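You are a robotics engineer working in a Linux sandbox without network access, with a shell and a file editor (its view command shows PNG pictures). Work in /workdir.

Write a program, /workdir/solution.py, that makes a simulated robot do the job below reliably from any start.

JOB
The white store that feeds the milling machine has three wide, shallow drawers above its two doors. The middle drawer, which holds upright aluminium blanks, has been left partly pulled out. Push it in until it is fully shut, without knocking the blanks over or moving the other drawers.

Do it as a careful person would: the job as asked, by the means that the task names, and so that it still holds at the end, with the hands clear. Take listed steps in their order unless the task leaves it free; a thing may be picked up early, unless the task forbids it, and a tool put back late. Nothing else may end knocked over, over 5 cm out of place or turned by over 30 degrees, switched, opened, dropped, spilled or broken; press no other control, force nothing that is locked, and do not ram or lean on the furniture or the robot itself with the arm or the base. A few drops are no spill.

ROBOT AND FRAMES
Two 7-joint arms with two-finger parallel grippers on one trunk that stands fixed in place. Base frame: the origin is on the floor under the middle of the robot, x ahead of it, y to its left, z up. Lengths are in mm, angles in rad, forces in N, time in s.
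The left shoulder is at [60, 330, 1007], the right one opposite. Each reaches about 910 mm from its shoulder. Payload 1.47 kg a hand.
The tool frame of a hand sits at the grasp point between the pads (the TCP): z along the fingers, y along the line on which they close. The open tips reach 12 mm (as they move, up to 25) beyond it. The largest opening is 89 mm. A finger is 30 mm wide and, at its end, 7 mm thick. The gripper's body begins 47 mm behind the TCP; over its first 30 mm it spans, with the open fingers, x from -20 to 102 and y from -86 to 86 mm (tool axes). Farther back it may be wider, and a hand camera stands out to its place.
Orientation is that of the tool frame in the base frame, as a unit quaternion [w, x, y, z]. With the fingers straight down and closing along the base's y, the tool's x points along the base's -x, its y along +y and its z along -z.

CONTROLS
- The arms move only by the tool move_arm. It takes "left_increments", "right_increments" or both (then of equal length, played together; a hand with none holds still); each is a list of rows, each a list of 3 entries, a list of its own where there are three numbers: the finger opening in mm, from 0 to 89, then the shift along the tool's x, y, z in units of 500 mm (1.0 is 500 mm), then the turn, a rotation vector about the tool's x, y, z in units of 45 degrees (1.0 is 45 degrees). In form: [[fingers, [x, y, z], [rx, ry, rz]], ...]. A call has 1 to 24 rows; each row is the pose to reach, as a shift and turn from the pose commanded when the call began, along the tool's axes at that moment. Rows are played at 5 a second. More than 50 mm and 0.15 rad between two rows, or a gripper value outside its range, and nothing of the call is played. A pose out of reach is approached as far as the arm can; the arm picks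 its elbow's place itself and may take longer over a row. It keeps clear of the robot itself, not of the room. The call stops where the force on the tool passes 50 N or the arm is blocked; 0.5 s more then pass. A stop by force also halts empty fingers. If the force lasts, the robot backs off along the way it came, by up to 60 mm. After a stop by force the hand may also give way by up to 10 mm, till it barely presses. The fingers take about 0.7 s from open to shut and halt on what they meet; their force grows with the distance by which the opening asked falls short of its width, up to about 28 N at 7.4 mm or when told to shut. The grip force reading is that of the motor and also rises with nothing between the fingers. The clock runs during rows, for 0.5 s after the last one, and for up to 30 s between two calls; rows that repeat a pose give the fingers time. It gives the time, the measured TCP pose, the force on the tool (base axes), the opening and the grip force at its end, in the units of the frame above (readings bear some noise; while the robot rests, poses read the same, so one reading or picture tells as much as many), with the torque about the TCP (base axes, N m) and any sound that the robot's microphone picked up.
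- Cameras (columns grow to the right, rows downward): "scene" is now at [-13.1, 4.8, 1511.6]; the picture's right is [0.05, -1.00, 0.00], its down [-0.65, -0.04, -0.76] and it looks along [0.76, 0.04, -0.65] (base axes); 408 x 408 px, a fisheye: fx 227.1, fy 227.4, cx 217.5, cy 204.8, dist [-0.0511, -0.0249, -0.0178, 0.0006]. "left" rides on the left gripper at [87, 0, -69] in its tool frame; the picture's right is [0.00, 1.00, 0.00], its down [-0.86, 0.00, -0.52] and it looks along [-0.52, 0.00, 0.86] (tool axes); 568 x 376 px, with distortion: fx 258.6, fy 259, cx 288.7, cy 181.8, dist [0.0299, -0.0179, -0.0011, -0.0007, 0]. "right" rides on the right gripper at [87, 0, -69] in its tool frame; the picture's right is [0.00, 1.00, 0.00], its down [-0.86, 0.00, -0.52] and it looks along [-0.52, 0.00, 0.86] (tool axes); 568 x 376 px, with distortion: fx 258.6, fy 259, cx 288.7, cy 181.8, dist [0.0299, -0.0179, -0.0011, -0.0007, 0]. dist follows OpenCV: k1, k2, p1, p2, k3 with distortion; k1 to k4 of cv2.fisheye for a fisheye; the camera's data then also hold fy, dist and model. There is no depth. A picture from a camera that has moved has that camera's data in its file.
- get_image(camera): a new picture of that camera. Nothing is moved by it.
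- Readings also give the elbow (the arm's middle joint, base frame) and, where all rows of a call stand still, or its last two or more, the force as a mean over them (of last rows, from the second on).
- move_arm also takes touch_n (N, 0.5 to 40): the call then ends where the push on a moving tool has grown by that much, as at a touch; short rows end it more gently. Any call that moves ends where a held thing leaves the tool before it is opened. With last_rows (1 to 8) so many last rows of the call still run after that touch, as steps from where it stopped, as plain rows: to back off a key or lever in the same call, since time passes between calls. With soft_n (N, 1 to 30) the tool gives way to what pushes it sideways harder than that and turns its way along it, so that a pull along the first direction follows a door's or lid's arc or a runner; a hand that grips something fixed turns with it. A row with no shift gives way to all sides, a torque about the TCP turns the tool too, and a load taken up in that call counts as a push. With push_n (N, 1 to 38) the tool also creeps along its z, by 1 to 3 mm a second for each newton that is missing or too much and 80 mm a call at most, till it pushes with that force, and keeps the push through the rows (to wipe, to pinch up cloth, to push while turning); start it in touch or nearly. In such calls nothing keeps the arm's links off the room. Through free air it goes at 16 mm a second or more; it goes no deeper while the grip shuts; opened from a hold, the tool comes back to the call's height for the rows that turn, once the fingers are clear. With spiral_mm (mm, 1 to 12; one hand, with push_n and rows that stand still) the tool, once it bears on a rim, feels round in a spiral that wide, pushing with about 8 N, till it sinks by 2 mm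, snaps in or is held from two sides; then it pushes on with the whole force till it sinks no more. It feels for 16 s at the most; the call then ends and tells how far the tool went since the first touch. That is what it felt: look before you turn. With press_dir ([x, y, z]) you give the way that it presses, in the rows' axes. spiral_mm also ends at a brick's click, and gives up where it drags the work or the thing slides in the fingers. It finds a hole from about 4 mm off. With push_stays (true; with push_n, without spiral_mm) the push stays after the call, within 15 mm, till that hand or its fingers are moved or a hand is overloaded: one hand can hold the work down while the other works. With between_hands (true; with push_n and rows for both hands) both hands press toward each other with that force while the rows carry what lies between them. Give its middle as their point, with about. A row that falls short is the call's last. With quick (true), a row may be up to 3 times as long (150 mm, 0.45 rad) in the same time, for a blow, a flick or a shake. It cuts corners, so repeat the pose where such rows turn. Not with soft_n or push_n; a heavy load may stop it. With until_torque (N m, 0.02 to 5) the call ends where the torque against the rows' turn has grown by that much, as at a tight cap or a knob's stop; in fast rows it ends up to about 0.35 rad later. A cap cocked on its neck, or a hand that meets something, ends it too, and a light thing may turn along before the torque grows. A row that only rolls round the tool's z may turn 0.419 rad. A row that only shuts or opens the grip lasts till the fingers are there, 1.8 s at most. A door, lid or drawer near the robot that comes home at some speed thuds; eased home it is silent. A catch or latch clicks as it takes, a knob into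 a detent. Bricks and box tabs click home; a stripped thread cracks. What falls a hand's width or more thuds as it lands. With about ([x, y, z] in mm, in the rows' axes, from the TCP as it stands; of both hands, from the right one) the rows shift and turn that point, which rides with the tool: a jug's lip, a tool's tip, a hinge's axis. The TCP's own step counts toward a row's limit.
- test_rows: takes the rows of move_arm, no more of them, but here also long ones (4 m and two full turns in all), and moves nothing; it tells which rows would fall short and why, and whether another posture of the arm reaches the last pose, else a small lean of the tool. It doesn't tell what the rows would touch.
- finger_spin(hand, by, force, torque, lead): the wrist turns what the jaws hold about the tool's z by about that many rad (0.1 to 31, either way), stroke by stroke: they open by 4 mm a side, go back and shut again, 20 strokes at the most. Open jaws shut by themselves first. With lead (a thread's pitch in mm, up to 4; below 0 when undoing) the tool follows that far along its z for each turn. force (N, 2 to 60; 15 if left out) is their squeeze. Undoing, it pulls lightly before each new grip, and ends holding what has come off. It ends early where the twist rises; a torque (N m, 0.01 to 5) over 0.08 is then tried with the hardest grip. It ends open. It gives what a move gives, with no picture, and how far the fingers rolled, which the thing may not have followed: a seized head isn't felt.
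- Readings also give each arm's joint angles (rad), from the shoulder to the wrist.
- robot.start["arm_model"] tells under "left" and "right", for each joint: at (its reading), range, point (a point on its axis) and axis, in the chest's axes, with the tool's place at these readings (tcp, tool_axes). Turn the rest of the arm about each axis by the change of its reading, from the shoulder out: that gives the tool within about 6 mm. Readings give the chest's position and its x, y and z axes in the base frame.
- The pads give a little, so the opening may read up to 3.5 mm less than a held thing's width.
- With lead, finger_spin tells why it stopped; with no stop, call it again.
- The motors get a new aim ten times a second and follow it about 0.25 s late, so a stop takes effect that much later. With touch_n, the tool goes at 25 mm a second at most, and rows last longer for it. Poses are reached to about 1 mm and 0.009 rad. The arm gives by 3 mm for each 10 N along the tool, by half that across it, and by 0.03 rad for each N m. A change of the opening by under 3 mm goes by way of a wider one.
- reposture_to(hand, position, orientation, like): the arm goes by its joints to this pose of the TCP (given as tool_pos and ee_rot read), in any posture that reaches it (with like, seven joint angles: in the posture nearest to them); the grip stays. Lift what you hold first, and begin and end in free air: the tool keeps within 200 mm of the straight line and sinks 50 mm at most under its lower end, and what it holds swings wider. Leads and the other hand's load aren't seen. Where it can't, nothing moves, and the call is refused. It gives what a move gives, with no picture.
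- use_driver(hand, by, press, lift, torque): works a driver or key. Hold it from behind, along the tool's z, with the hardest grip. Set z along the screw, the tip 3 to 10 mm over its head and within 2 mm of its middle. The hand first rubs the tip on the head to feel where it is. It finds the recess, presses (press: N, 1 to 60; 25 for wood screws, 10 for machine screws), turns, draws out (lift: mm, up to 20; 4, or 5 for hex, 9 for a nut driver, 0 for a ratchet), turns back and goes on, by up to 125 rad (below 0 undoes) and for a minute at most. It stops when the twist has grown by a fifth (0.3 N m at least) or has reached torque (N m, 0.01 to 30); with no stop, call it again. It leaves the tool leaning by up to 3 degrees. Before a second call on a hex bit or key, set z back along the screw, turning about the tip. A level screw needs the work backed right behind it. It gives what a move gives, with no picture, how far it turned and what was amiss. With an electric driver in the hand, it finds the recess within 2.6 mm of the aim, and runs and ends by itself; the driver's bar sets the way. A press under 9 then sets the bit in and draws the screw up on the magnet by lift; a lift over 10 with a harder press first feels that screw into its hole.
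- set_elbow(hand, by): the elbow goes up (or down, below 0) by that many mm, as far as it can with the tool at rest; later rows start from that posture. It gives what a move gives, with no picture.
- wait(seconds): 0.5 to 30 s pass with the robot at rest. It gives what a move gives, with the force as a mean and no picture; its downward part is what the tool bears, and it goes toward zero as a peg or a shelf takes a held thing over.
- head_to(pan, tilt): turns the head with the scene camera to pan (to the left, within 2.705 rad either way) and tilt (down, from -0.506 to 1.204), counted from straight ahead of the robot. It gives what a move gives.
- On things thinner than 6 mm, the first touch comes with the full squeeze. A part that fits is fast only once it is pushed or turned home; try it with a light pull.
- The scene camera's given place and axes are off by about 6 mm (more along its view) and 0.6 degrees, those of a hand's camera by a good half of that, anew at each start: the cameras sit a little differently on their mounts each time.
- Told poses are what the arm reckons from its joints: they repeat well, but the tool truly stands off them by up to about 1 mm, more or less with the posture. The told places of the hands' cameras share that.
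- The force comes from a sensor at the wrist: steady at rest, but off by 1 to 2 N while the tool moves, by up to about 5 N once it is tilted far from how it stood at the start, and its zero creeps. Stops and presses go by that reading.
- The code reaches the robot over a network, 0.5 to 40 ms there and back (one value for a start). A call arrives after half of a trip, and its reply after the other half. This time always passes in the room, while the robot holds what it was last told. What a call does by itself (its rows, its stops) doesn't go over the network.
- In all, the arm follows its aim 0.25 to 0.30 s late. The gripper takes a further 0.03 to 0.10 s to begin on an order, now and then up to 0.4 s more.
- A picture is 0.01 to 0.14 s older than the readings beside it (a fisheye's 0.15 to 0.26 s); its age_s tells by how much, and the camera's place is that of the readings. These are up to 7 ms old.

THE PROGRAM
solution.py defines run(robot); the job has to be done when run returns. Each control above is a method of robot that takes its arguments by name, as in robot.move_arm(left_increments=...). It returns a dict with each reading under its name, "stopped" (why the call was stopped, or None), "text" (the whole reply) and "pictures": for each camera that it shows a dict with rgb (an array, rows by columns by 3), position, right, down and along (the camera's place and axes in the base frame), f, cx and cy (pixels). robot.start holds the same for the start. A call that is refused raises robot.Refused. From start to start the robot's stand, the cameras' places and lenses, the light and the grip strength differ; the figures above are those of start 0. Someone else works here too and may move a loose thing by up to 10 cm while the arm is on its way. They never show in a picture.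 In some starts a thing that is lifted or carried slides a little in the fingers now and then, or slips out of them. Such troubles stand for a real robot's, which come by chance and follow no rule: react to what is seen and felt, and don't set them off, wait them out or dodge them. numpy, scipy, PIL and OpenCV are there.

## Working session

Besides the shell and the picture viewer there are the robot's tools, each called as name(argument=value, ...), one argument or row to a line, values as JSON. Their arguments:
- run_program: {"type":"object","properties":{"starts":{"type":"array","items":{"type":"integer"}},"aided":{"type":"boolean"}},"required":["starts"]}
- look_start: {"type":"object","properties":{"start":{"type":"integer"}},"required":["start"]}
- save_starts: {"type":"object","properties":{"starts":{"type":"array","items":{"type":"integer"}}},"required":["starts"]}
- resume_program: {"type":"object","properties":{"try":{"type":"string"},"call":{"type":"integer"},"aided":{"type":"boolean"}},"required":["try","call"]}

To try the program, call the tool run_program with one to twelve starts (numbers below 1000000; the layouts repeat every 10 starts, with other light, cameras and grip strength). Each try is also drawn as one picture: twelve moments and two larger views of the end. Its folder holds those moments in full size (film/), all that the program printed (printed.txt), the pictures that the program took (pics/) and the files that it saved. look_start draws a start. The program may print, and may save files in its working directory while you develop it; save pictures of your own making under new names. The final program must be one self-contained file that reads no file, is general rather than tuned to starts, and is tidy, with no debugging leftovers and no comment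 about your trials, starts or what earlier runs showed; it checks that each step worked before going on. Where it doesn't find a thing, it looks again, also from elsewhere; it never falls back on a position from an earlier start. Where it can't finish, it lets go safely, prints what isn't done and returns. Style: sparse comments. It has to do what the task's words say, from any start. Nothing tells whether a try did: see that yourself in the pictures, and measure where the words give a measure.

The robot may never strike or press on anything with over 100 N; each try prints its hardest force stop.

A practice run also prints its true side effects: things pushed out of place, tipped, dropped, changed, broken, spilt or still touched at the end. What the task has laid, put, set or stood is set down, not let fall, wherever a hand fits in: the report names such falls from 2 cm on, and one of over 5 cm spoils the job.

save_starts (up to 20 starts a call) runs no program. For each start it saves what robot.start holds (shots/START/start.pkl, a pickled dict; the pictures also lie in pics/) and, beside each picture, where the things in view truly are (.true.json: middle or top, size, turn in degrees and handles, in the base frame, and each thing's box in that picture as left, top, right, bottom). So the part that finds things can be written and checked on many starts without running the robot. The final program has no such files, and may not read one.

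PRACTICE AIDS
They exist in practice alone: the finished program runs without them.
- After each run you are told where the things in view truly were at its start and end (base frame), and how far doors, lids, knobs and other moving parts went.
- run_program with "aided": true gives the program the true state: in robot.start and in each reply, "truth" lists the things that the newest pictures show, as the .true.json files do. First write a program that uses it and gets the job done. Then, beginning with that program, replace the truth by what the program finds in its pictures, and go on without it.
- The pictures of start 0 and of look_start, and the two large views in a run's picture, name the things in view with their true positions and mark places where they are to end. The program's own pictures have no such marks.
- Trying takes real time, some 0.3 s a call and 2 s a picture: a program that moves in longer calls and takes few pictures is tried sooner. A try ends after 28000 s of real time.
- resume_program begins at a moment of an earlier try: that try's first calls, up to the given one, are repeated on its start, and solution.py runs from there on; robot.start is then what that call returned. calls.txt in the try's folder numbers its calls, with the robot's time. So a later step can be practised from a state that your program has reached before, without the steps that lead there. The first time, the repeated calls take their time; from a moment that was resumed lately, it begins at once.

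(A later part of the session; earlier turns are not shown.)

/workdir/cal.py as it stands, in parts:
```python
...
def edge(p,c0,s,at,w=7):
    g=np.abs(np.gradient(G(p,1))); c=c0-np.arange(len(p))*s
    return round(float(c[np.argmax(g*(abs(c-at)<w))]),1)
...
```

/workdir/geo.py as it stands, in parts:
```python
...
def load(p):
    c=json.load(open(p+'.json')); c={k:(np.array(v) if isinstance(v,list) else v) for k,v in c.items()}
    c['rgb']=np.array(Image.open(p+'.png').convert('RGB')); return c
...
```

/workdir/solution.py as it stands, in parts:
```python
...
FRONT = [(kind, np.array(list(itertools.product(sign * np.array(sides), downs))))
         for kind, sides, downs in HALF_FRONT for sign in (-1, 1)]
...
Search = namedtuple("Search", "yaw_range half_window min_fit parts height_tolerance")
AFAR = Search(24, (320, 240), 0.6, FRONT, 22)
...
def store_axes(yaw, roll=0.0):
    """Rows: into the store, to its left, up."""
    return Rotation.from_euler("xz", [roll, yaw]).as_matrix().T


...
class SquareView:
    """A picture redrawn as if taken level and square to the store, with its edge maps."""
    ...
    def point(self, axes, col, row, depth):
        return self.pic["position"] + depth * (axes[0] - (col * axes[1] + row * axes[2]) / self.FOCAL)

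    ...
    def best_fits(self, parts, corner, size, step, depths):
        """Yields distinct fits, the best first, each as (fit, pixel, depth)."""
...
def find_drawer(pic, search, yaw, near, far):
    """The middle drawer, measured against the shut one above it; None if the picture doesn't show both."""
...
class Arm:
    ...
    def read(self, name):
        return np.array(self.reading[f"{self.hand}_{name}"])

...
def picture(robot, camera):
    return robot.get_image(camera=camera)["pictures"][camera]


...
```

run_program(
  starts=[0,5,3,4],
  aided=true,
)

```text
start 0: the program ran to its end; ended at 38 s after 13 calls; force stops 0; side effects: none; picture: runs/009_start0/film.png
truly, at the start (base frame, mm): middle store drawer middle [773.0, 87.0, 1233.0], slid to 160.0 (shut 0.0, open 540.0); aluminium blank middle [795.0, 271.0, 1265.0], turned -180.0 degrees; aluminium blank middle [795.0, 123.0, 1265.0], turned -179.0 degrees
truly, at the end (base frame, mm): middle store drawer middle [773.0, 87.0, 1233.0], slid to 160.0 (shut 0.0, open 540.0); aluminium blank middle [795.0, 271.0, 1265.0], turned -180.0 degrees; aluminium blank middle [795.0, 123.0, 1265.0], turned -179.0 degrees
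truly, parts that move: middle store drawer slides from 0 (shut) to 540 (open) mm: 160 at the start, 160 to 160 on the way, 160 at the end
fisheye False Drawer(edge=array([ 507.10125357,   92.18440055, 1320.96631695]), gap=np.float64(156.9749105138936), yaw=np.float64(-0.0034906585039886583))
fisheye False Drawer(edge=array([ 486.4189285 ,   85.37353494, 1332.13746593]), gap=np.float64(158.81004149729745), yaw=np.float64(0.00698131700797732))
fisheye False Drawer(edge=array([ 492.77861746,   90.64846358, 1328.88533919]), gap=np.float64(171.4986995838173), yaw=np.float64(0.0))
radial False None
radial False None
Not done, the middle drawer isn't known to be shut: the middle drawer wasn't found

start 5: the program ran to its end; ended at 89 s after 33 calls; force stops 0; side effects: none; picture: runs/009_start5/film.png
truly, at the start (base frame, mm): middle store drawer middle [823.0, 37.0, 1233.0], slid to 160.0 (shut 0.0, open 540.0); aluminium blank middle [845.0, 221.0, 1265.0], turned -180.0 degrees
truly, at the end (base frame, mm): middle store drawer middle [983.0, 37.0, 1233.0], slid to -0.0 (shut 0.0, open 540.0); setting block middle [845.0, -79.0, 1394.0], turned -180.0 degrees
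truly, parts that move: middle store drawer slides from 0 (shut) to 540 (open) mm: 160 at the start, -0 to 160 on the way, -0 at the end; top store drawer slides from 0 (shut) to 540 (open) mm: 0 at the start, 0 to 0 on the way, 0 at the end; bottom store drawer slides from 0 (shut) to 540 (open) mm: 0 at the start, 0 to 0 on the way, 0 at the end
fisheye False Drawer(edge=array([ 542.50158399,   47.36326338, 1322.38998039]), gap=np.float64(168.07338176140715), yaw=np.float64(0.0034906585039886622))
fisheye False Drawer(edge=array([ 550.85600519,   47.79635291, 1316.67956038]), gap=np.float64(167.73903027260002), yaw=np.float64(0.010471975511965978))
fisheye False Drawer(edge=array([ 551.13122763,   47.07543489, 1320.19197029]), gap=np.float64(163.3032497789036), yaw=np.float64(0.0034906585039886587))
radial False None
radial False Drawer(edge=array([ 568.50555714,   42.79816501, 1313.74739999]), gap=np.float64(163.73642036394716), yaw=np.float64(0.010471975511965978))
radial True Drawer(edge=array([ 561.10260023,   38.71690554, 1315.62554701]), gap=np.float64(162.0793380602005), yaw=np.float64(-0.0034906585039886553))
radial True Drawer(edge=array([ 560.95040366,   37.96907502, 1315.56380852]), gap=np.float64(161.72097447150728), yaw=np.float64(-0.0034906585039886553))
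The middle drawer stands out by 162 mm; pushing with the right hand.
radial True Drawer(edge=array([ 722.44944451,   37.32720843, 1314.94645817]), gap=np.float64(0.7521942030340852), yaw=np.float64(-0.0034906585039886553))
radial True Drawer(edge=array([ 721.78684135,   37.00273581, 1314.39845449]), gap=np.float64(0.9732960216129466), yaw=np.float64(-0.0069813170079773175))
radial True Drawer(edge=array([ 723.16795543,   37.58475564, 1313.39969836]), gap=np.float64(-5.931566244832552e-14), yaw=np.float64(-0.0034906585039886553))
The middle drawer is shut: at its stop, and 0.0 mm from flush with the top one.

start 3: the program ran to its end; ended at 77 s after 31 calls; force stops 0; side effects: none; picture: runs/009_start3/film.png
truly, at the start (base frame, mm): middle store drawer middle [773.0, 87.0, 1233.0], slid to 160.0 (shut 0.0, open 540.0)
truly, at the end (base frame, mm): middle store drawer middle [933.0, 87.0, 1233.0], slid to -0.0 (shut 0.0, open 540.0); setting block middle [795.0, -29.0, 1394.0], turned -180.0 degrees
truly, parts that move: middle store drawer slides from 0 (shut) to 540 (open) mm: 160 at the start, -0 to 160 on the way, -0 at the end; top store drawer slides from 0 (shut) to 540 (open) mm: 0 at the start, 0 to 0 on the way, 0 at the end; bottom store drawer slides from 0 (shut) to 540 (open) mm: 0 at the start, 0 to 0 on the way, 0 at the end
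fisheye False Drawer(edge=array([ 490.68204664,   79.34912746, 1330.97236522]), gap=np.float64(185.2039796714265), yaw=np.float64(0.0))
fisheye False Drawer(edge=array([ 503.99312297,   81.7825208 , 1326.5389682 ]), gap=np.float64(149.61756562663209), yaw=np.float64(-0.0034906585039886583))
fisheye False Drawer(edge=array([ 497.38213403,   81.22733387, 1323.69218385]), gap=np.float64(163.61259359146095), yaw=np.float64(0.0034906585039886622))
radial False Drawer(edge=array([ 511.96237368,   82.6262004 , 1317.34564229]), gap=np.float64(157.59844380520468), yaw=np.float64(-0.0034906585039886583))
radial True Drawer(edge=array([ 510.97485775,   89.27194694, 1317.86459199]), gap=np.float64(159.89325931649458), yaw=np.float64(-0.006981317007977317))
radial True Drawer(edge=array([ 508.93669264,   88.9427905 , 1318.71661916]), gap=np.float64(162.0638777085619), yaw=np.float64(-0.0034906585039886583))
The middle drawer stands out by 162 mm; pushing with the left hand.
radial True Drawer(edge=array([ 670.71989779,   88.24459871, 1318.37108958]), gap=np.float64(0.0), yaw=np.float64(-0.006981317007977317))
radial True Drawer(edge=array([ 670.93855689,   87.48611066, 1318.53392903]), gap=np.float64(0.6683465983356517), yaw=np.float64(-0.0034906585039886583))
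radial True Drawer(edge=array([ 671.59825506,   88.19179   , 1318.99349223]), gap=np.float64(-0.7906318659601929), yaw=np.float64(-0.006981317007977317))
The middle drawer is shut: at its stop, and 0.8 mm from flush with the top one.

start 4: the program ran to its end; ended at 77 s after 31 calls; force stops 0; side effects: none; picture: runs/009_start4/film.png
truly, at the start (base frame, mm): middle store drawer middle [823.0, 87.0, 1233.0], slid to 160.0 (shut 0.0, open 540.0)
truly, at the end (base frame, mm): middle store drawer middle [983.0, 87.0, 1233.0], slid to -0.0 (shut 0.0, open 540.0); setting block middle [845.0, -29.0, 1394.0], turned -180.0 degrees
truly, parts that move: middle store drawer slides from 0 (shut) to 540 (open) mm: 160 at the start, -0 to 160 on the way, -0 at the end; top store drawer slides from 0 (shut) to 540 (open) mm: 0 at the start, 0 to 0 on the way, 0 at the end; bottom store drawer slides from 0 (shut) to 540 (open) mm: 0 at the start, 0 to 0 on the way, 0 at the end
fisheye False Drawer(edge=array([ 559.5394026 ,   92.76613788, 1326.60012435]), gap=np.float64(165.5209533578958), yaw=np.float64(-0.013962634015954633))
fisheye False Drawer(edge=array([ 551.17198153,   90.84184732, 1327.87880416]), gap=np.float64(150.4528505451014), yaw=np.float64(-0.0034906585039886583))
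fisheye False Drawer(edge=array([ 559.6019903 ,   90.32516747, 1328.25546893]), gap=np.float64(174.12078928999676), yaw=np.float64(-0.010471975511965976))
radial False Drawer(edge=array([ 550.08644114,   93.66486553, 1317.25386404]), gap=np.float64(163.55010013628288), yaw=np.float64(-0.006981317007977317))
radial True Drawer(edge=array([ 553.45805454,   90.03385066, 1315.04732449]), gap=np.float64(161.964946860812), yaw=np.float64(-0.0034906585039886544))
radial True Drawer(edge=array([ 552.88283613,   89.77819787, 1315.26792661]), gap=np.float64(162.56129208658078), yaw=np.float64(-0.0034906585039886544))
The middle drawer stands out by 163 mm; pushing with the left hand.
radial True Drawer(edge=array([ 713.5457139 ,   88.58097064, 1312.4777457 ]), gap=np.float64(2.3402703963858706), yaw=np.float64(-0.0034906585039886544))
radial True Drawer(edge=array([ 715.03584093,   89.13939478, 1314.33507982]), gap=np.float64(0.7134056505681841), yaw=np.float64(-0.0034906585039886544))
radial True Drawer(edge=array([ 716.12152025,   88.99217293, 1312.20542369]), gap=np.float64(1.6229803897499786), yaw=np.float64(-0.0034906585039886544))
The middle drawer is shut: at its stop, and 1.6 mm from flush with the top one.
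```

```bash
cd /workdir; cp good.py solution.py; tail -8 solution.py; cat > dbg3.py <<'EOF'
import sys,glob
from geo import load
from solution import *
from PIL import Image
np.set_printoptions(precision=0,suppress=True)
ims=[]
for r,n in (('runs/009_start0',2),('runs/009_start5',2)):
  for f in [f for f in sorted(glob.glob(r+'/pics/*.png')) if '/000_' not in f and 'scene' not in f][:n]:
    pic=load(f[:-4]); V=SquareView(pic,0.0,24); print(f,round(np.degrees(V.yaw),1),pic['position'])
    for fit,pixel,depth in itertools.islice(V.best_fits(FRONT,-np.array((320,240)),(640,480),1.0,np.exp(np.arange(np.log(170),np.log(800),0.02))),3):
        print('  %.2f'%fit,pixel,V.point(store_axes(V.yaw),*pixel,depth))
    ims.append(pic['rgb'][::-1,::-1])
Image.fromarray(np.vstack([np.hstack(ims[:2]),np.hstack(ims[2:])])).save('/tmp/m.png')
EOF
python3 dbg3.py
```

```text
    raise Failed(f"it still stands out by {drawer.gap:.0f} mm")


def run(robot):
    try:
        shut_drawer(robot)
    except (Failed, robot.Refused) as trouble:
        print(f"Not done, the middle drawer isn't known to be shut: {trouble}")
runs/009_start0/pics/014_left.png 0.0 [ 312.  319. 1310.]
  0.77 [ 195. -107.] [ 675.   83. 1439.]
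  0.59 [ -35. -162.] [ 822.  379. 1586.]
  0.54 [ 188. -172.] [ 511.  194. 1424.]
runs/009_start0/pics/017_right.png 0.2 [ 206. -321. 1310.]
  0.67 [-264.  -82.] [ 675.   96. 1438.]
  0.56 [-261. -143.] [ 417. -136. 1410.]
  0.56 [-141. -216.] [ 880.   -1. 1796.]
runs/009_start5/pics/014_left.png -0.2 [ 312.  320. 1311.]
  0.75 [203. -91.] [ 713.   46. 1433.]
  0.66 [189. 110.] [ 960.  -92. 1073.]
  0.65 [217. 110.] [ 947. -143. 1078.]
runs/009_start5/pics/017_right.png 0.6 [ 207. -320. 1311.]
  0.77 [-203.  -71.] [ 734.   45. 1437.]
  0.73 [-295.   -3.] [ 566.   41. 1314.]
  0.58 [-202.   78.] [ 734.   43. 1172.]
```

View /tmp/m.png

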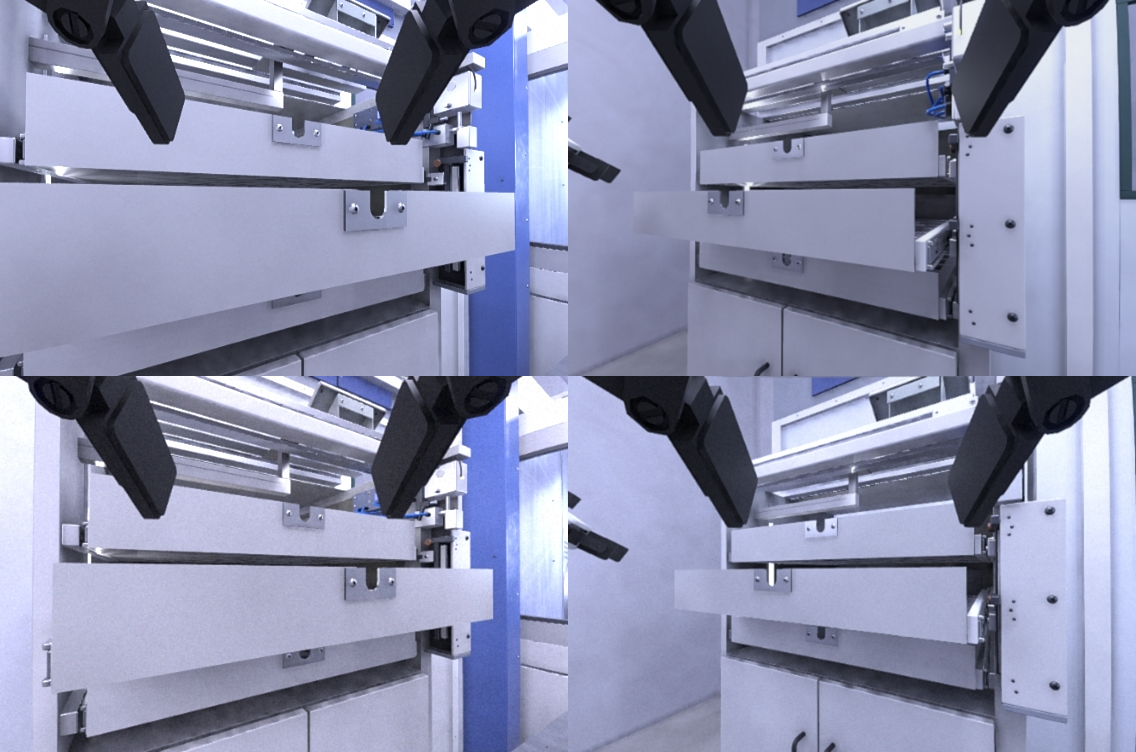

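```bash
cd /workdir && cat solution.py && ls && diff solution.py good.py && echo same
```

```text
"""Pushes the store's middle drawer shut with the closed fingertips."""
import itertools
from collections import namedtuple

import cv2
import numpy as np
from scipy.spatial.transform import Rotation

# A drawer front and its notched plate, in mm.
FRONT_W, FRONT_H = 665.0, 97.0
PLATE_W, PLATE_H = 94.5, 42.5
NOTCH_W = 26.0
SCREW_APART, SCREW_DOWN = 73.5, 19.0
TOP_TO_MIDDLE = 120.0

# What shows where: (kind, mm sideways, mm down) from the middle of a front's top edge.
HALF_FRONT = [
    ("level", [60, 85, 110], [0]),
    ("level", [20, 70, 120], [FRONT_H]),
    ("level", [10, 25, 40], [PLATE_H]),
    ("upright", [PLATE_W / 2], [10, 22, 34]),
    ("upright", [NOTCH_W / 2], [8, 16]),
    ("spot", [SCREW_APART / 2 - 2, SCREW_APART / 2 + 2], [SCREW_DOWN - 2, SCREW_DOWN + 2]),
    ("plain", [65, 100], [15, 32, 50]),
    ("plain", [15, 70], [62, 73, 84]),
]
FRONT = [(kind, np.array(list(itertools.product(sign * np.array(sides), downs))))
         for kind, sides, downs in HALF_FRONT for sign in (-1, 1)]
LEFT_END = [("brighter", np.array([(-FRONT_W / 2, down), (-FRONT_W / 2, down + 10)])) for down in (10, 30)]

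Search = namedtuple("Search", "yaw_range half_window min_fit parts height_tolerance")
AFAR = Search(24, (320, 240), 0.6, FRONT, 22)
CLOSE = Search(3, (90, 170), 0.52, FRONT + LEFT_END, 9)

OPEN, SHUT = 89, 0
FINGERTIP = 25.0
STANDOFF = 30.0
EASE_ZONE = 12.0
FLUSH = 3.5
PUSH_LIMITS = (20.0, 28.0, 35.0)
MAX_ROWS, ROWS_PER_S = 24, 5

# Tool orientations in the store's axes: fingers level, and hand camera level.
PUSHING = Rotation.from_euler("y", np.pi / 2)
LOOKING = Rotation.from_euler("y", np.pi / 2 + 0.54)


class Failed(Exception):
    pass


class Drawer(namedtuple("Drawer", "edge gap yaw")):
    """The middle of its front's top edge, how far it stands out, and the heading it slides in."""

    def place(self, inward, left, up):
        return self.edge + np.array([inward, left, up]) @ store_axes(self.yaw)

    def facing(self, orientation):
        return Rotation.from_euler("z", self.yaw) * orientation

    def look_pose(self):
        return self.place(-115, 0, 28), self.facing(LOOKING)

    def push_pose(self, inward):
        return self.place(inward - FINGERTIP, 0, -(PLATE_H + FRONT_H) / 2), self.facing(PUSHING)


def store_axes(yaw, roll=0.0):
    """Rows: into the store, to its left, up."""
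    return Rotation.from_euler("xz", [roll, yaw]).as_matrix().T


def project(pic, points):
    """Pixels of base-frame points; -1 for those outside the lens's field."""
    q = (points - pic["position"]) @ np.array([pic["right"], pic["down"], pic["along"]]).T
    depth = np.maximum(q[..., 2], 1.0)
    x, y = q[..., 0] / depth, q[..., 1] / depth
    r2, k = x * x + y * y + 1e-12, pic["dist"]
    if pic["model"] == "fisheye":
        t = np.arctan(np.sqrt(r2))
        s = t * np.polyval([k[3], k[2], k[1], k[0], 1], t * t) / np.sqrt(r2)
        u, v, inside = x * s, y * s, t < 1.0
    else:
        s = np.polyval([k[4], k[1], k[0], 1], r2)
        u = x * s + 2 * k[2] * x * y + k[3] * (r2 + 2 * x * x)
        v = y * s + 2 * k[3] * x * y + k[2] * (r2 + 2 * y * y)
        inside = r2 < 2.2
    return (np.where(inside, pic["f"] * u + pic["cx"], -1).astype(np.float32),
            np.where(inside, pic["fy"] * v + pic["cy"], -1).astype(np.float32))


class SquareView:
    """A picture redrawn as if taken level and square to the store, with its edge maps."""

    FOCAL, HALF, UNSEEN = 300.0, 460, 0.3

    def __init__(self, pic, yaw, yaw_range):
        self.pic = pic
        self.grey = np.log(pic["rgb"].mean(2) + 10).astype(np.float32)
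        self.yaw, roll = self.square_up(yaw, yaw_range)
        pixels = np.arange(-self.HALF, self.HALF + 1)
        grey, seen = self.redraw(store_axes(self.yaw, roll), pixels, pixels)
        rightward = np.gradient(cv2.GaussianBlur(grey, (0, 0), 0.8, sigmaY=1.8), axis=1)
        downward = np.gradient(cv2.GaussianBlur(grey, (0, 0), 2.5, sigmaY=0.8), axis=0)
        slopes = {"upright": abs(rightward), "level": abs(downward), "brighter": np.maximum(rightward, 0)}
        maps = {kind: np.where(seen, s / (s + 0.03), self.UNSEEN).astype(np.float32) for kind, s in slopes.items()}
        maps["spot"] = np.minimum(cv2.blur(maps["upright"], (3, 3)), cv2.blur(maps["level"], (3, 3)))
        maps["plain"] = np.square(1 - np.maximum(maps["upright"], maps["level"]))
        self.maps = maps

    def point(self, axes, col, row, depth):
        return self.pic["position"] + depth * (axes[0] - (col * axes[1] + row * axes[2]) / self.FOCAL)

    def redraw(self, axes, cols, rows):
        u, v = project(self.pic, self.point(axes, cols[None, :, None], rows[:, None, None], 500.0))
        height, width = self.grey.shape
        seen = (u > 2) & (v > 2) & (u < width - 3) & (v < height - 3)
        return cv2.remap(self.grey, u, v, cv2.INTER_CUBIC, borderMode=cv2.BORDER_REPLICATE), seen

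    def square_up(self, yaw, yaw_range):
        """The store's heading and the camera's roll error at which level edges line up best."""
        def sharpness(angles):
            grey, seen = self.redraw(store_axes(*angles), np.arange(-220, 221, 8), np.arange(-170, 260))
            slope = np.diff(grey, axis=0) * seen[1:] * seen[:-1]
            return np.square((slope / (abs(slope) + 0.05)).mean(1)).sum()

        roll = 0.0
        for yaws, rolls in ((np.arange(-yaw_range, yaw_range + 1), np.linspace(-1.5, 1.5, 7)),
                            (np.linspace(-1, 1, 11), np.linspace(-0.4, 0.4, 9))):
            yaw, roll = max(itertools.product(yaw + np.radians(yaws), roll + np.radians(rolls)), key=sharpness)
        return yaw, roll

    def fit(self, parts, corner, size, step, depth):
        """How well a front fits (0 to 1) at each pixel of a grid; every part must show."""
        logs = 0
        for kind, offsets in parts:
            total = sum(cv2.warpAffine(self.maps[kind], np.array([[step, 0, col], [0, step, row]]), size,
                                       flags=cv2.INTER_LINEAR | cv2.WARP_INVERSE_MAP, borderValue=self.UNSEEN)
                        for col, row in corner + self.HALF + offsets * self.FOCAL / depth)
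            logs = logs + np.log(total / len(offsets) + 0.02)
        return np.exp(logs / len(parts))

    def best_fits(self, parts, corner, size, step, depths):
        """Yields distinct fits, the best first, each as (fit, pixel, depth)."""
        fits = np.array([self.fit(parts, corner, size, step, depth) for depth in depths])
        best = fits.max(0)
        while best.max() > 0:
            row, col = np.unravel_index(best.argmax(), best.shape)
            depth = depths[fits[:, row, col].argmax()]
            yield best[row, col], corner + step * np.array([col, row]), depth
            reach = int(0.6 * FRONT_H * self.FOCAL / depth / step)
            best[max(0, row - reach):row + reach, max(0, col - reach):col + reach] = 0

    def fronts(self, search, near, far):
        """Yields (fit, middle of the top edge) for the drawer fronts in view."""
        depths = np.exp(np.arange(np.log(near), np.log(far), 0.02))
        size = tuple(2 * half for half in search.half_window)
        for fit, pixel, depth in self.best_fits(FRONT, -np.array(search.half_window), size, 1.0, depths):
            if fit < search.min_fit:
                return
            fine = depth * np.linspace(0.88, 1.12, 121)
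            _, pixel, depth = next(self.best_fits(search.parts, pixel - 4, (33, 33), 0.25, fine))
            yield fit, self.point(store_axes(self.yaw), *pixel, depth)


def find_drawer(pic, search, yaw, near, far):
    """The middle drawer, measured against the shut one above it; None if the picture doesn't show both."""
    view = SquareView(pic, yaw, search.yaw_range)
    best_fit, best = 0, None
    for (top_fit, top), (fit, middle) in itertools.permutations(view.fronts(search, near, far), 2):
        gap, sideways, above = store_axes(view.yaw) @ (top - middle)
        stacked = gap > -30 and abs(sideways) < 20 and abs(above - TOP_TO_MIDDLE) < search.height_tolerance
        if stacked and top_fit + fit > best_fit:
            best_fit, best = top_fit + fit, Drawer(middle, gap, view.yaw)
    return best


class Arm:
    def __init__(self, robot, hand, reading):
        self.robot, self.hand, self.reading = robot, hand, reading
        self.side = 1 if hand == "left" else -1
        self.force_zero = self.read("ft_force")

    def read(self, name):
        return np.array(self.reading[f"{self.hand}_{name}"])

    @property
    def position(self):
        return self.read("tool_pos")

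    @property
    def rotation(self):
        return Rotation.from_quat(np.roll(self.read("ee_rot"), -1))

    @property
    def push(self):
        return (self.force_zero - self.read("ft_force")) @ self.rotation.apply([0, 0, 1])

    @property
    def elbow_out(self):
        shoulder = self.robot.start["arm_model"][self.hand]["point"][0]
        return self.side * (self.read("elbow")[1] - shoulder[1]) > 0

    def offset(self, position, rotation):
        back = self.rotation.inv()
        return back.apply(position - self.position), (back * rotation).as_rotvec()

    @staticmethod
    def row(opening, shift, turn):
        return [opening, (shift / 500).tolist(), (turn / (np.pi / 4)).tolist()]

    def play(self, rows, **options):
        self.reading = self.robot.move_arm(**{f"{self.hand}_increments": rows}, **options)

    def reaches(self, poses):
        rows = [self.row(OPEN, *self.offset(*pose)) for pose in poses]
        return "every row is in reach" in self.robot.test_rows(**{f"{self.hand}_increments": rows})["text"]

    def go(self, position, rotation, opening):
        """Moves straight through free air and checks that the hand got there."""
        for _ in range(4):
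            shift, turn = self.offset(position, rotation)
            count = int(max(np.linalg.norm(shift) / 30, np.linalg.norm(turn) / 0.1)) + 1
            rows = [self.row(opening, shift * k / count, turn * k / count) for k in range(1, count + 1)]
            self.play((rows + rows[-1:] * 3)[:MAX_ROWS])
            if self.reading["stopped"]:
                raise Failed(f"the {self.hand} arm was stopped ({self.reading['stopped']})")
            shift, turn = self.offset(position, rotation)
            if np.linalg.norm(shift) < 5 and np.linalg.norm(turn) < 0.03:
                return
        raise Failed(f"the {self.hand} arm doesn't reach {np.round(position)}")

    def advance(self, distance, speed, limit):
        """Moves along the shut fingers; True where their push reached the limit on the way."""
        while distance > 0.1:
            stretch = min(distance, MAX_ROWS * speed / ROWS_PER_S)
            count = min(MAX_ROWS, int(np.ceil(stretch * ROWS_PER_S / speed)))
            rows = [self.row(SHUT, np.array([0, 0, stretch * k / count]), np.zeros(3)) for k in range(1, count + 1)]
            self.play(rows, touch_n=float(np.clip(limit - self.push, 2, 40)))
            if self.reading["stopped"] or self.push >= limit:
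                return True
            distance -= stretch
        return False

    def back_off(self):
        self.play([self.row(SHUT, np.array([0, 0, -k * 10.0]), np.zeros(3)) for k in range(1, 7)])


def picture(robot, camera):
    return robot.get_image(camera=camera)["pictures"][camera]


def find_from_afar(robot, arms):
    for pan, tilt in ((0.0, 0.4), (0.35, 0.25), (-0.35, 0.55)):
        robot.head_to(pan=pan, tilt=tilt)
        robot.wait(seconds=0.5)
        drawer = find_drawer(picture(robot, "scene"), AFAR, 0.0, 350, 1000)
        if drawer:
            return drawer
    for arm in arms:
        inward_look = Rotation.from_euler("z", -0.5 * arm.side) * LOOKING
        arm.go(arm.position + [-30, -60 * arm.side, 120], inward_look, OPEN)
        drawer = find_drawer(picture(robot, arm.hand), AFAR, 0.0, 170, 800)
        if drawer:
            return drawer
    raise Failed("the middle drawer wasn't found")


def choose_arm(arms, drawer):
    """Prefers an arm whose elbow points away from the trunk, then the nearer one."""
    path = [drawer.look_pose(), drawer.push_pose(-STANDOFF), drawer.push_pose(drawer.gap + 10)]
    return min(arms, key=lambda arm: (not arm.reaches(path), not arm.elbow_out, -arm.side * drawer.edge[1]))


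def look_closely(robot, arm, rough):
    """Measures the drawer with the hand camera, from just before where its front stood at first."""
    position, rotation = rough.look_pose()
    axes = store_axes(rough.yaw)
    too_near = (arm.position - position) @ axes[0]
    if too_near > 10:
        arm.go(arm.position - too_near * axes[0], arm.rotation, OPEN)
    for shift in ((0, 0, 0), (-20, 25, 20), (-20, -25, -15)):
        arm.go(position + np.array(shift) @ axes, rotation, OPEN)
        pic = picture(robot, arm.hand)
        near = (rough.edge - pic["position"]) @ axes[0]
        drawer = find_drawer(pic, CLOSE, rough.yaw, 0.7 * near, 1.3 * (near + rough.gap))
        if drawer and np.linalg.norm((drawer.edge - rough.edge) @ axes[1:].T) < 60:
            return drawer
    raise Failed("the hand camera doesn't show the middle drawer")


def push_home(arm, drawer, limit):
    """Pushes below the plate and eases the drawer home; True where it came to a firm stop."""
    arm.go(*drawer.push_pose(-STANDOFF), SHUT)
    arm.force_zero = arm.read("ft_force")
    try:
        if not arm.advance(STANDOFF + 20, speed=12, limit=3.5):
            return False
        return (arm.advance(drawer.gap - EASE_ZONE, speed=20, limit=limit)
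                or arm.advance(EASE_ZONE + 25, speed=2.5, limit=limit))
    finally:
        arm.back_off()


def shut_drawer(robot):
    arms = [Arm(robot, hand, robot.start) for hand in ("left", "right")]
    rough = find_from_afar(robot, arms)
    arm = choose_arm(arms, rough)
    drawer = look_closely(robot, arm, rough)
    print(f"The middle drawer stands out by {drawer.gap:.0f} mm; pushing with the {arm.hand} hand.")
    for limit in PUSH_LIMITS:
        at_stop = push_home(arm, drawer, limit)
        drawer = look_closely(robot, arm, rough)
        if at_stop and drawer.gap < FLUSH:
            print(f"The middle drawer is shut: at its stop, and {abs(drawer.gap):.1f} mm from flush with the top one.")
            return
    raise Failed(f"it still stands out by {drawer.gap:.0f} mm")


def run(robot):
    try:
        shut_drawer(robot)
    except (Failed, robot.Refused) as trouble:
        print(f"Not done, the middle drawer isn't known to be shut: {trouble}")
cal.py
dbg.py
dbg2.py
dbg3.py
det.py
ev.py
ev2.py
ev3.py
ev4.py
geo.py
good.py
pics
runs
shots
solution.py
start0
same
```

```bash
cd /workdir && cat geo.py | head -40; cat ev4.py; ls runs; ls runs/009_start0/pics runs/009_start5/pics
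```

```text
import numpy as np, cv2, json
from PIL import Image
def load(p):
    c=json.load(open(p+'.json')); c={k:(np.array(v) if isinstance(v,list) else v) for k,v in c.items()}
    c['rgb']=np.array(Image.open(p+'.png').convert('RGB')); return c
def K(c): return np.array([[c['f'],0,c['cx']],[0,c['fy'],c['cy']],[0,0,1.]])
def axes(c): return np.array([c['right'],c['down'],c['along']])
def project(c,P):
    q=(np.asarray(P,float)-c['position'])@axes(c).T
    z=np.maximum(q[...,2],1e-3); x=q[...,0]/z; y=q[...,1]/z; d=c['dist']
    r2=x*x+y*y
    if c['model']=='fisheye':
        r=np.sqrt(r2)+1e-12; t=np.arctan(r); t2=t*t
        s=t*(1+t2*(d[0]+t2*(d[1]+t2*(d[2]+t2*d[3]))))/r
        u,v=x*s,y*s
    else:
        s=1+r2*(d[0]+r2*(d[1]+r2*d[4]))
        u=x*s+2*d[2]*x*y+d[3]*(r2+2*x*x); v=y*s+d[2]*(r2+2*y*y)+2*d[3]*x*y
    return np.stack([c['f']*u+c['cx'],c['fy']*v+c['cy']],-1)
def ray(c,uv):
    p=np.array(uv,float).reshape(-1,1,2)
    n=(cv2.fisheye.undistortPoints(p,K(c),c['dist']) if c['model']=='fisheye' else cv2.undistortPoints(p,K(c),c['dist'])).reshape(-1,2)
    d=np.c_[n,np.ones(len(n))]@axes(c); return (d/np.linalg.norm(d,axis=1)[:,None]).squeeze()
def tri(obs):
    A=np.zeros((3,3));b=np.zeros(3)
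    for c,uv in obs:
        d=ray(c,uv);M=np.eye(3)-np.outer(d,d);A+=M;b+=M@c['position']
    return np.linalg.solve(A,b)
def ortho(c,x,y0,y1,z0,z1,s=1):
    Y,Z=np.meshgrid(np.arange(y1,y0,-s),np.arange(z1,z0,-s))
    uv=project(c,np.stack([np.full(Y.shape,x),Y,Z],-1)).astype('float32')
    return cv2.remap(c['rgb'],uv[...,0],uv[...,1],cv2.INTER_CUBIC)
import glob,sys
from geo import load
from solution import *
cv2.setNumThreads(1)
rng=np.random.default_rng(int(sys.argv[1]))
runs=sorted(glob.glob('runs/005_*')+glob.glob('runs/008_*'))[int(sys.argv[1])::2]
for r in runs:
    for f in sorted(glob.glob(r+'/pics/*left.png')+glob.glob(r+'/pics/*right.png')):
        if '/000_' in f: continue
        pic=load(f[:-4]); out=[]
        for k in range(4):
            p=dict(pic)
            if k>=2:
                im=cv2.GaussianBlur(pic['rgb'].astype('f'),(0,0),0.9)*(0.6 if k==2 else 1.25)
                p['rgb']=np.clip(im+rng.normal(0,4,im.shape),0,255).astype('uint8')
            d=find_drawer(p,CLOSE,np.radians(rng.uniform(-1,1)),rng.uniform(145,165),rng.uniform(480,520))
            out.append(d and round(float(d.gap),1))
        print(f,out)
002_start1
003_start0
004_start0
005_start1
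005_start11
005_start2
005_start3
005_start4
005_start5
005_start6
005_start7
005_start8
005_start9
008_start100
008_start101
008_start28
009_start0
009_start3
009_start4
009_start5
runs/009_start0/pics:
000_left.json
000_left.png
000_right.json
000_right.png
000_scene.json
000_scene.png
003_scene.json
003_scene.png
007_scene.json
007_scene.png
011_scene.json
011_scene.png
014_left.json
014_left.png
017_right.json
017_right.png

runs/009_start5/pics:
000_left.json
000_left.png
000_right.json
000_right.png
000_scene.json
000_scene.png
003_scene.json
003_scene.png
007_scene.json
007_scene.png
011_scene.json
011_scene.png
014_left.json
014_left.png
017_right.json
017_right.png
022_right.json
022_right.png
025_right.json
025_right.png
039_right.json
039_right.png
042_right.json
042_right.png
044_right.json
044_right.png
```

```bash
cd /workdir && cat > ev5.py <<'E'
import time,glob
from geo import load
import solution as S, numpy as np, cv2
cv2.setNumThreads(1)
fs=[f[:-4] for f in sorted(glob.glob('runs/009_*/pics/014_left.png')+glob.glob('runs/009_*/pics/017_right.png'))]
for half,win in ((460,(320,240)),(640,(460,160)),(640,(460,200))):
    S.SquareView.HALF=half
    for f in fs:
        t=time.time(); d=S.find_drawer(load(f),S.Search(24,win,0.6,S.FRONT,22),0.0,170,800)
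        print(half,win,f,d and (d.edge.round(),round(d.gap),round(np.degrees(d.yaw),1)),round(time.time()-t,1))
E
python3 ev5.py
```

```text
460 (320, 240) runs/009_start0/pics/014_left None 7.0
460 (320, 240) runs/009_start0/pics/017_right None 7.0
460 (320, 240) runs/009_start3/pics/014_left (array([ 512.,   83., 1317.]), 158, np.float64(-0.2)) 7.5
460 (320, 240) runs/009_start4/pics/014_left (array([ 550.,   94., 1317.]), 164, np.float64(-0.4)) 7.1
460 (320, 240) runs/009_start5/pics/014_left None 7.1
460 (320, 240) runs/009_start5/pics/017_right (array([ 569.,   43., 1314.]), 164, np.float64(0.6)) 7.1
640 (460, 160) runs/009_start0/pics/014_left (array([ 510.,   85., 1318.]), 161, np.float64(0.0)) 6.9
640 (460, 160) runs/009_start0/pics/017_right (array([ 510.,   96., 1316.]), 171, np.float64(0.2)) 7.0
640 (460, 160) runs/009_start3/pics/014_left (array([ 512.,   83., 1317.]), 158, np.float64(-0.2)) 7.2
640 (460, 160) runs/009_start4/pics/014_left (array([ 550.,   94., 1317.]), 164, np.float64(-0.4)) 7.3
640 (460, 160) runs/009_start5/pics/014_left (array([ 560.,   40., 1317.]), 154, np.float64(-0.2)) 7.5
640 (460, 160) runs/009_start5/pics/017_right (array([ 569.,   43., 1314.]), 164, np.float64(0.6)) 7.1
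640 (460, 200) runs/009_start0/pics/014_left (array([ 510.,   85., 1318.]), 161, np.float64(0.0)) 8.5
640 (460, 200) runs/009_start0/pics/017_right (array([ 510.,   96., 1316.]), 171, np.float64(0.2)) 8.7
640 (460, 200) runs/009_start3/pics/014_left (array([ 512.,   83., 1317.]), 158, np.float64(-0.2)) 8.3
640 (460, 200) runs/009_start4/pics/014_left (array([ 550.,   94., 1317.]), 164, np.float64(-0.4)) 8.3
640 (460, 200) runs/009_start5/pics/014_left (array([ 560.,   40., 1317.]), 154, np.float64(-0.2)) 8.6
640 (460, 200) runs/009_start5/pics/017_right (array([ 569.,   43., 1314.]), 164, np.float64(0.6)) 8.4
```

```bash
cd /workdir && python3 - <<'E'
s=open('solution.py').read()
s=s.replace('''AFAR = Search(24, (320, 240), 0.6, FRONT, 22)
''','''AFAR = Search(24, (320, 240), 0.6, FRONT, 22)
ASIDE = AFAR._replace(half_window=(460, 160))
''')
s=s.replace("FOCAL, HALF, UNSEEN = 300.0, 460, 0.3","FOCAL, HALF, UNSEEN = 300.0, 640, 0.3")
s=s.replace("find_drawer(picture(robot, arm.hand), AFAR, 0.0, 170, 800)","find_drawer(picture(robot, arm.hand), ASIDE, 0.0, 170, 800)")
open('solution.py','w').write(s)
E
diff solution.py good.py; cat ev2.py; nproc
(timeout 550 python3 ev4.py 0 > /tmp/e0.txt &  timeout 550 python3 ev4.py 1 > /tmp/e1.txt & wait); cat /tmp/e0.txt /tmp/e1.txt
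```

```text
33d32
< ASIDE = AFAR._replace(half_window=(460, 160))
96c95
<     FOCAL, HALF, UNSEEN = 300.0, 640, 0.3
---
>     FOCAL, HALF, UNSEEN = 300.0, 460, 0.3
264c263
<         drawer = find_drawer(picture(robot, arm.hand), ASIDE, 0.0, 170, 800)
---
>         drawer = find_drawer(picture(robot, arm.hand), AFAR, 0.0, 170, 800)
import glob,time,sys,json,pickle
from geo import load
from solution import *
cv2.setNumThreads(1)
np.set_printoptions(precision=1,suppress=True)
def truth(s):
    d=json.load(open(f'shots/{s}/pics/000_scene.true.json'))['things'][0]
    return np.array([d['handles'][0][0]+1,d['centre'][1],1317])
k=int(sys.argv[1])
for s in range(k,60,2):
    st=pickle.load(open(f'shots/{s}/start.pkl','rb')); t=time.time()
    d=find_drawer(st['pictures']['scene'],AFAR,0.0,350,1000)
    print(s,st['head pan, tilt'],'t %.1f'%(time.time()-t),d and (d.edge-truth(s),round(float(d.gap)),round(float(np.degrees(d.yaw)),1)))
for s in [1,2,3,4,5,6,7,8,9,11][k::2]:
    for f in sorted(glob.glob(f'runs/005_start{s}/pics/*.png')):
        if '/000_' in f: continue
        pic=load(f[:-4])
        d=find_drawer(pic,AFAR,0.0,350,1000) if 'scene' in f else find_drawer(pic,CLOSE,0.0,150,490)
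        print(s,f[-13:-4],d and (d.edge-truth(s),round(float(d.gap),1),round(float(np.degrees(d.yaw)),1)))
2
runs/005_start1/pics/004_left.png [160.4, 161.7, 158.2, 163.5]
runs/005_start1/pics/018_left.png [-1.6, -2.2, -2.2, -3.3]
runs/005_start2/pics/004_left.png [162.2, 161.6, 161.7, 165.0]
runs/005_start2/pics/018_left.png [-0.7, -1.5, -1.5, -1.5]
runs/005_start4/pics/004_left.png [163.0, 162.5, 163.3, 162.3]
runs/005_start4/pics/016_left.png [0.7, 0.7, -0.1, 1.5]
runs/005_start6/pics/004_left.png [162.1, 160.3, 164.6, 162.4]
runs/005_start6/pics/018_left.png [-0.1, 0.0, -2.3, -3.9]
runs/005_start8/pics/004_left.png [161.4, 160.9, 158.9, 161.3]
runs/005_start8/pics/018_left.png [0.0, -0.0, 0.0, -0.8]
runs/008_start100/pics/009_left.png [163.0, 160.6, 162.2, 160.2]
runs/008_start100/pics/025_left.png [1.5, 1.5, 0.0, 2.3]
runs/008_start100/pics/035_left.png [-1.6, -0.8, -0.8, -0.8]
runs/008_start28/pics/008_right.png [164.1, 163.2, 162.6, 162.0]
runs/008_start28/pics/022_right.png [0.7, 1.5, 2.3, 0.6]
runs/005_start11/pics/004_left.png [161.8, 162.7, 159.0, 161.2]
runs/005_start11/pics/018_left.png [0.1, 1.5, 2.3, 1.5]
runs/005_start3/pics/004_left.png [160.0, 160.1, 159.8, 159.1]
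runs/005_start3/pics/016_left.png [1.5, 0.8, 0.8, -0.0]
runs/005_start5/pics/004_left.png [161.9, 162.5, 163.2, 163.0]
runs/005_start5/pics/016_left.png [0.8, 1.5, 1.5, 0.0]
runs/005_start7/pics/004_left.png [162.3, 162.8, 163.3, 162.1]
runs/005_start7/pics/016_left.png [1.5, 2.3, 0.8, -0.7]
runs/005_start9/pics/004_left.png [158.8, 158.9, 160.4, 158.3]
runs/005_start9/pics/018_left.png [0.7, 0.8, -2.3, -0.2]
runs/008_start101/pics/008_left.png [159.3, 161.1, 163.1, 159.8]
runs/008_start101/pics/022_left.png [-0.0, 0.0, 0.9, 0.8]
```

```bash
cd /workdir && cp solution.py good.py && python3 -m pyflakes solution.py 2>/dev/null; python3 -c "import solution"
```

```text
(no output)
```

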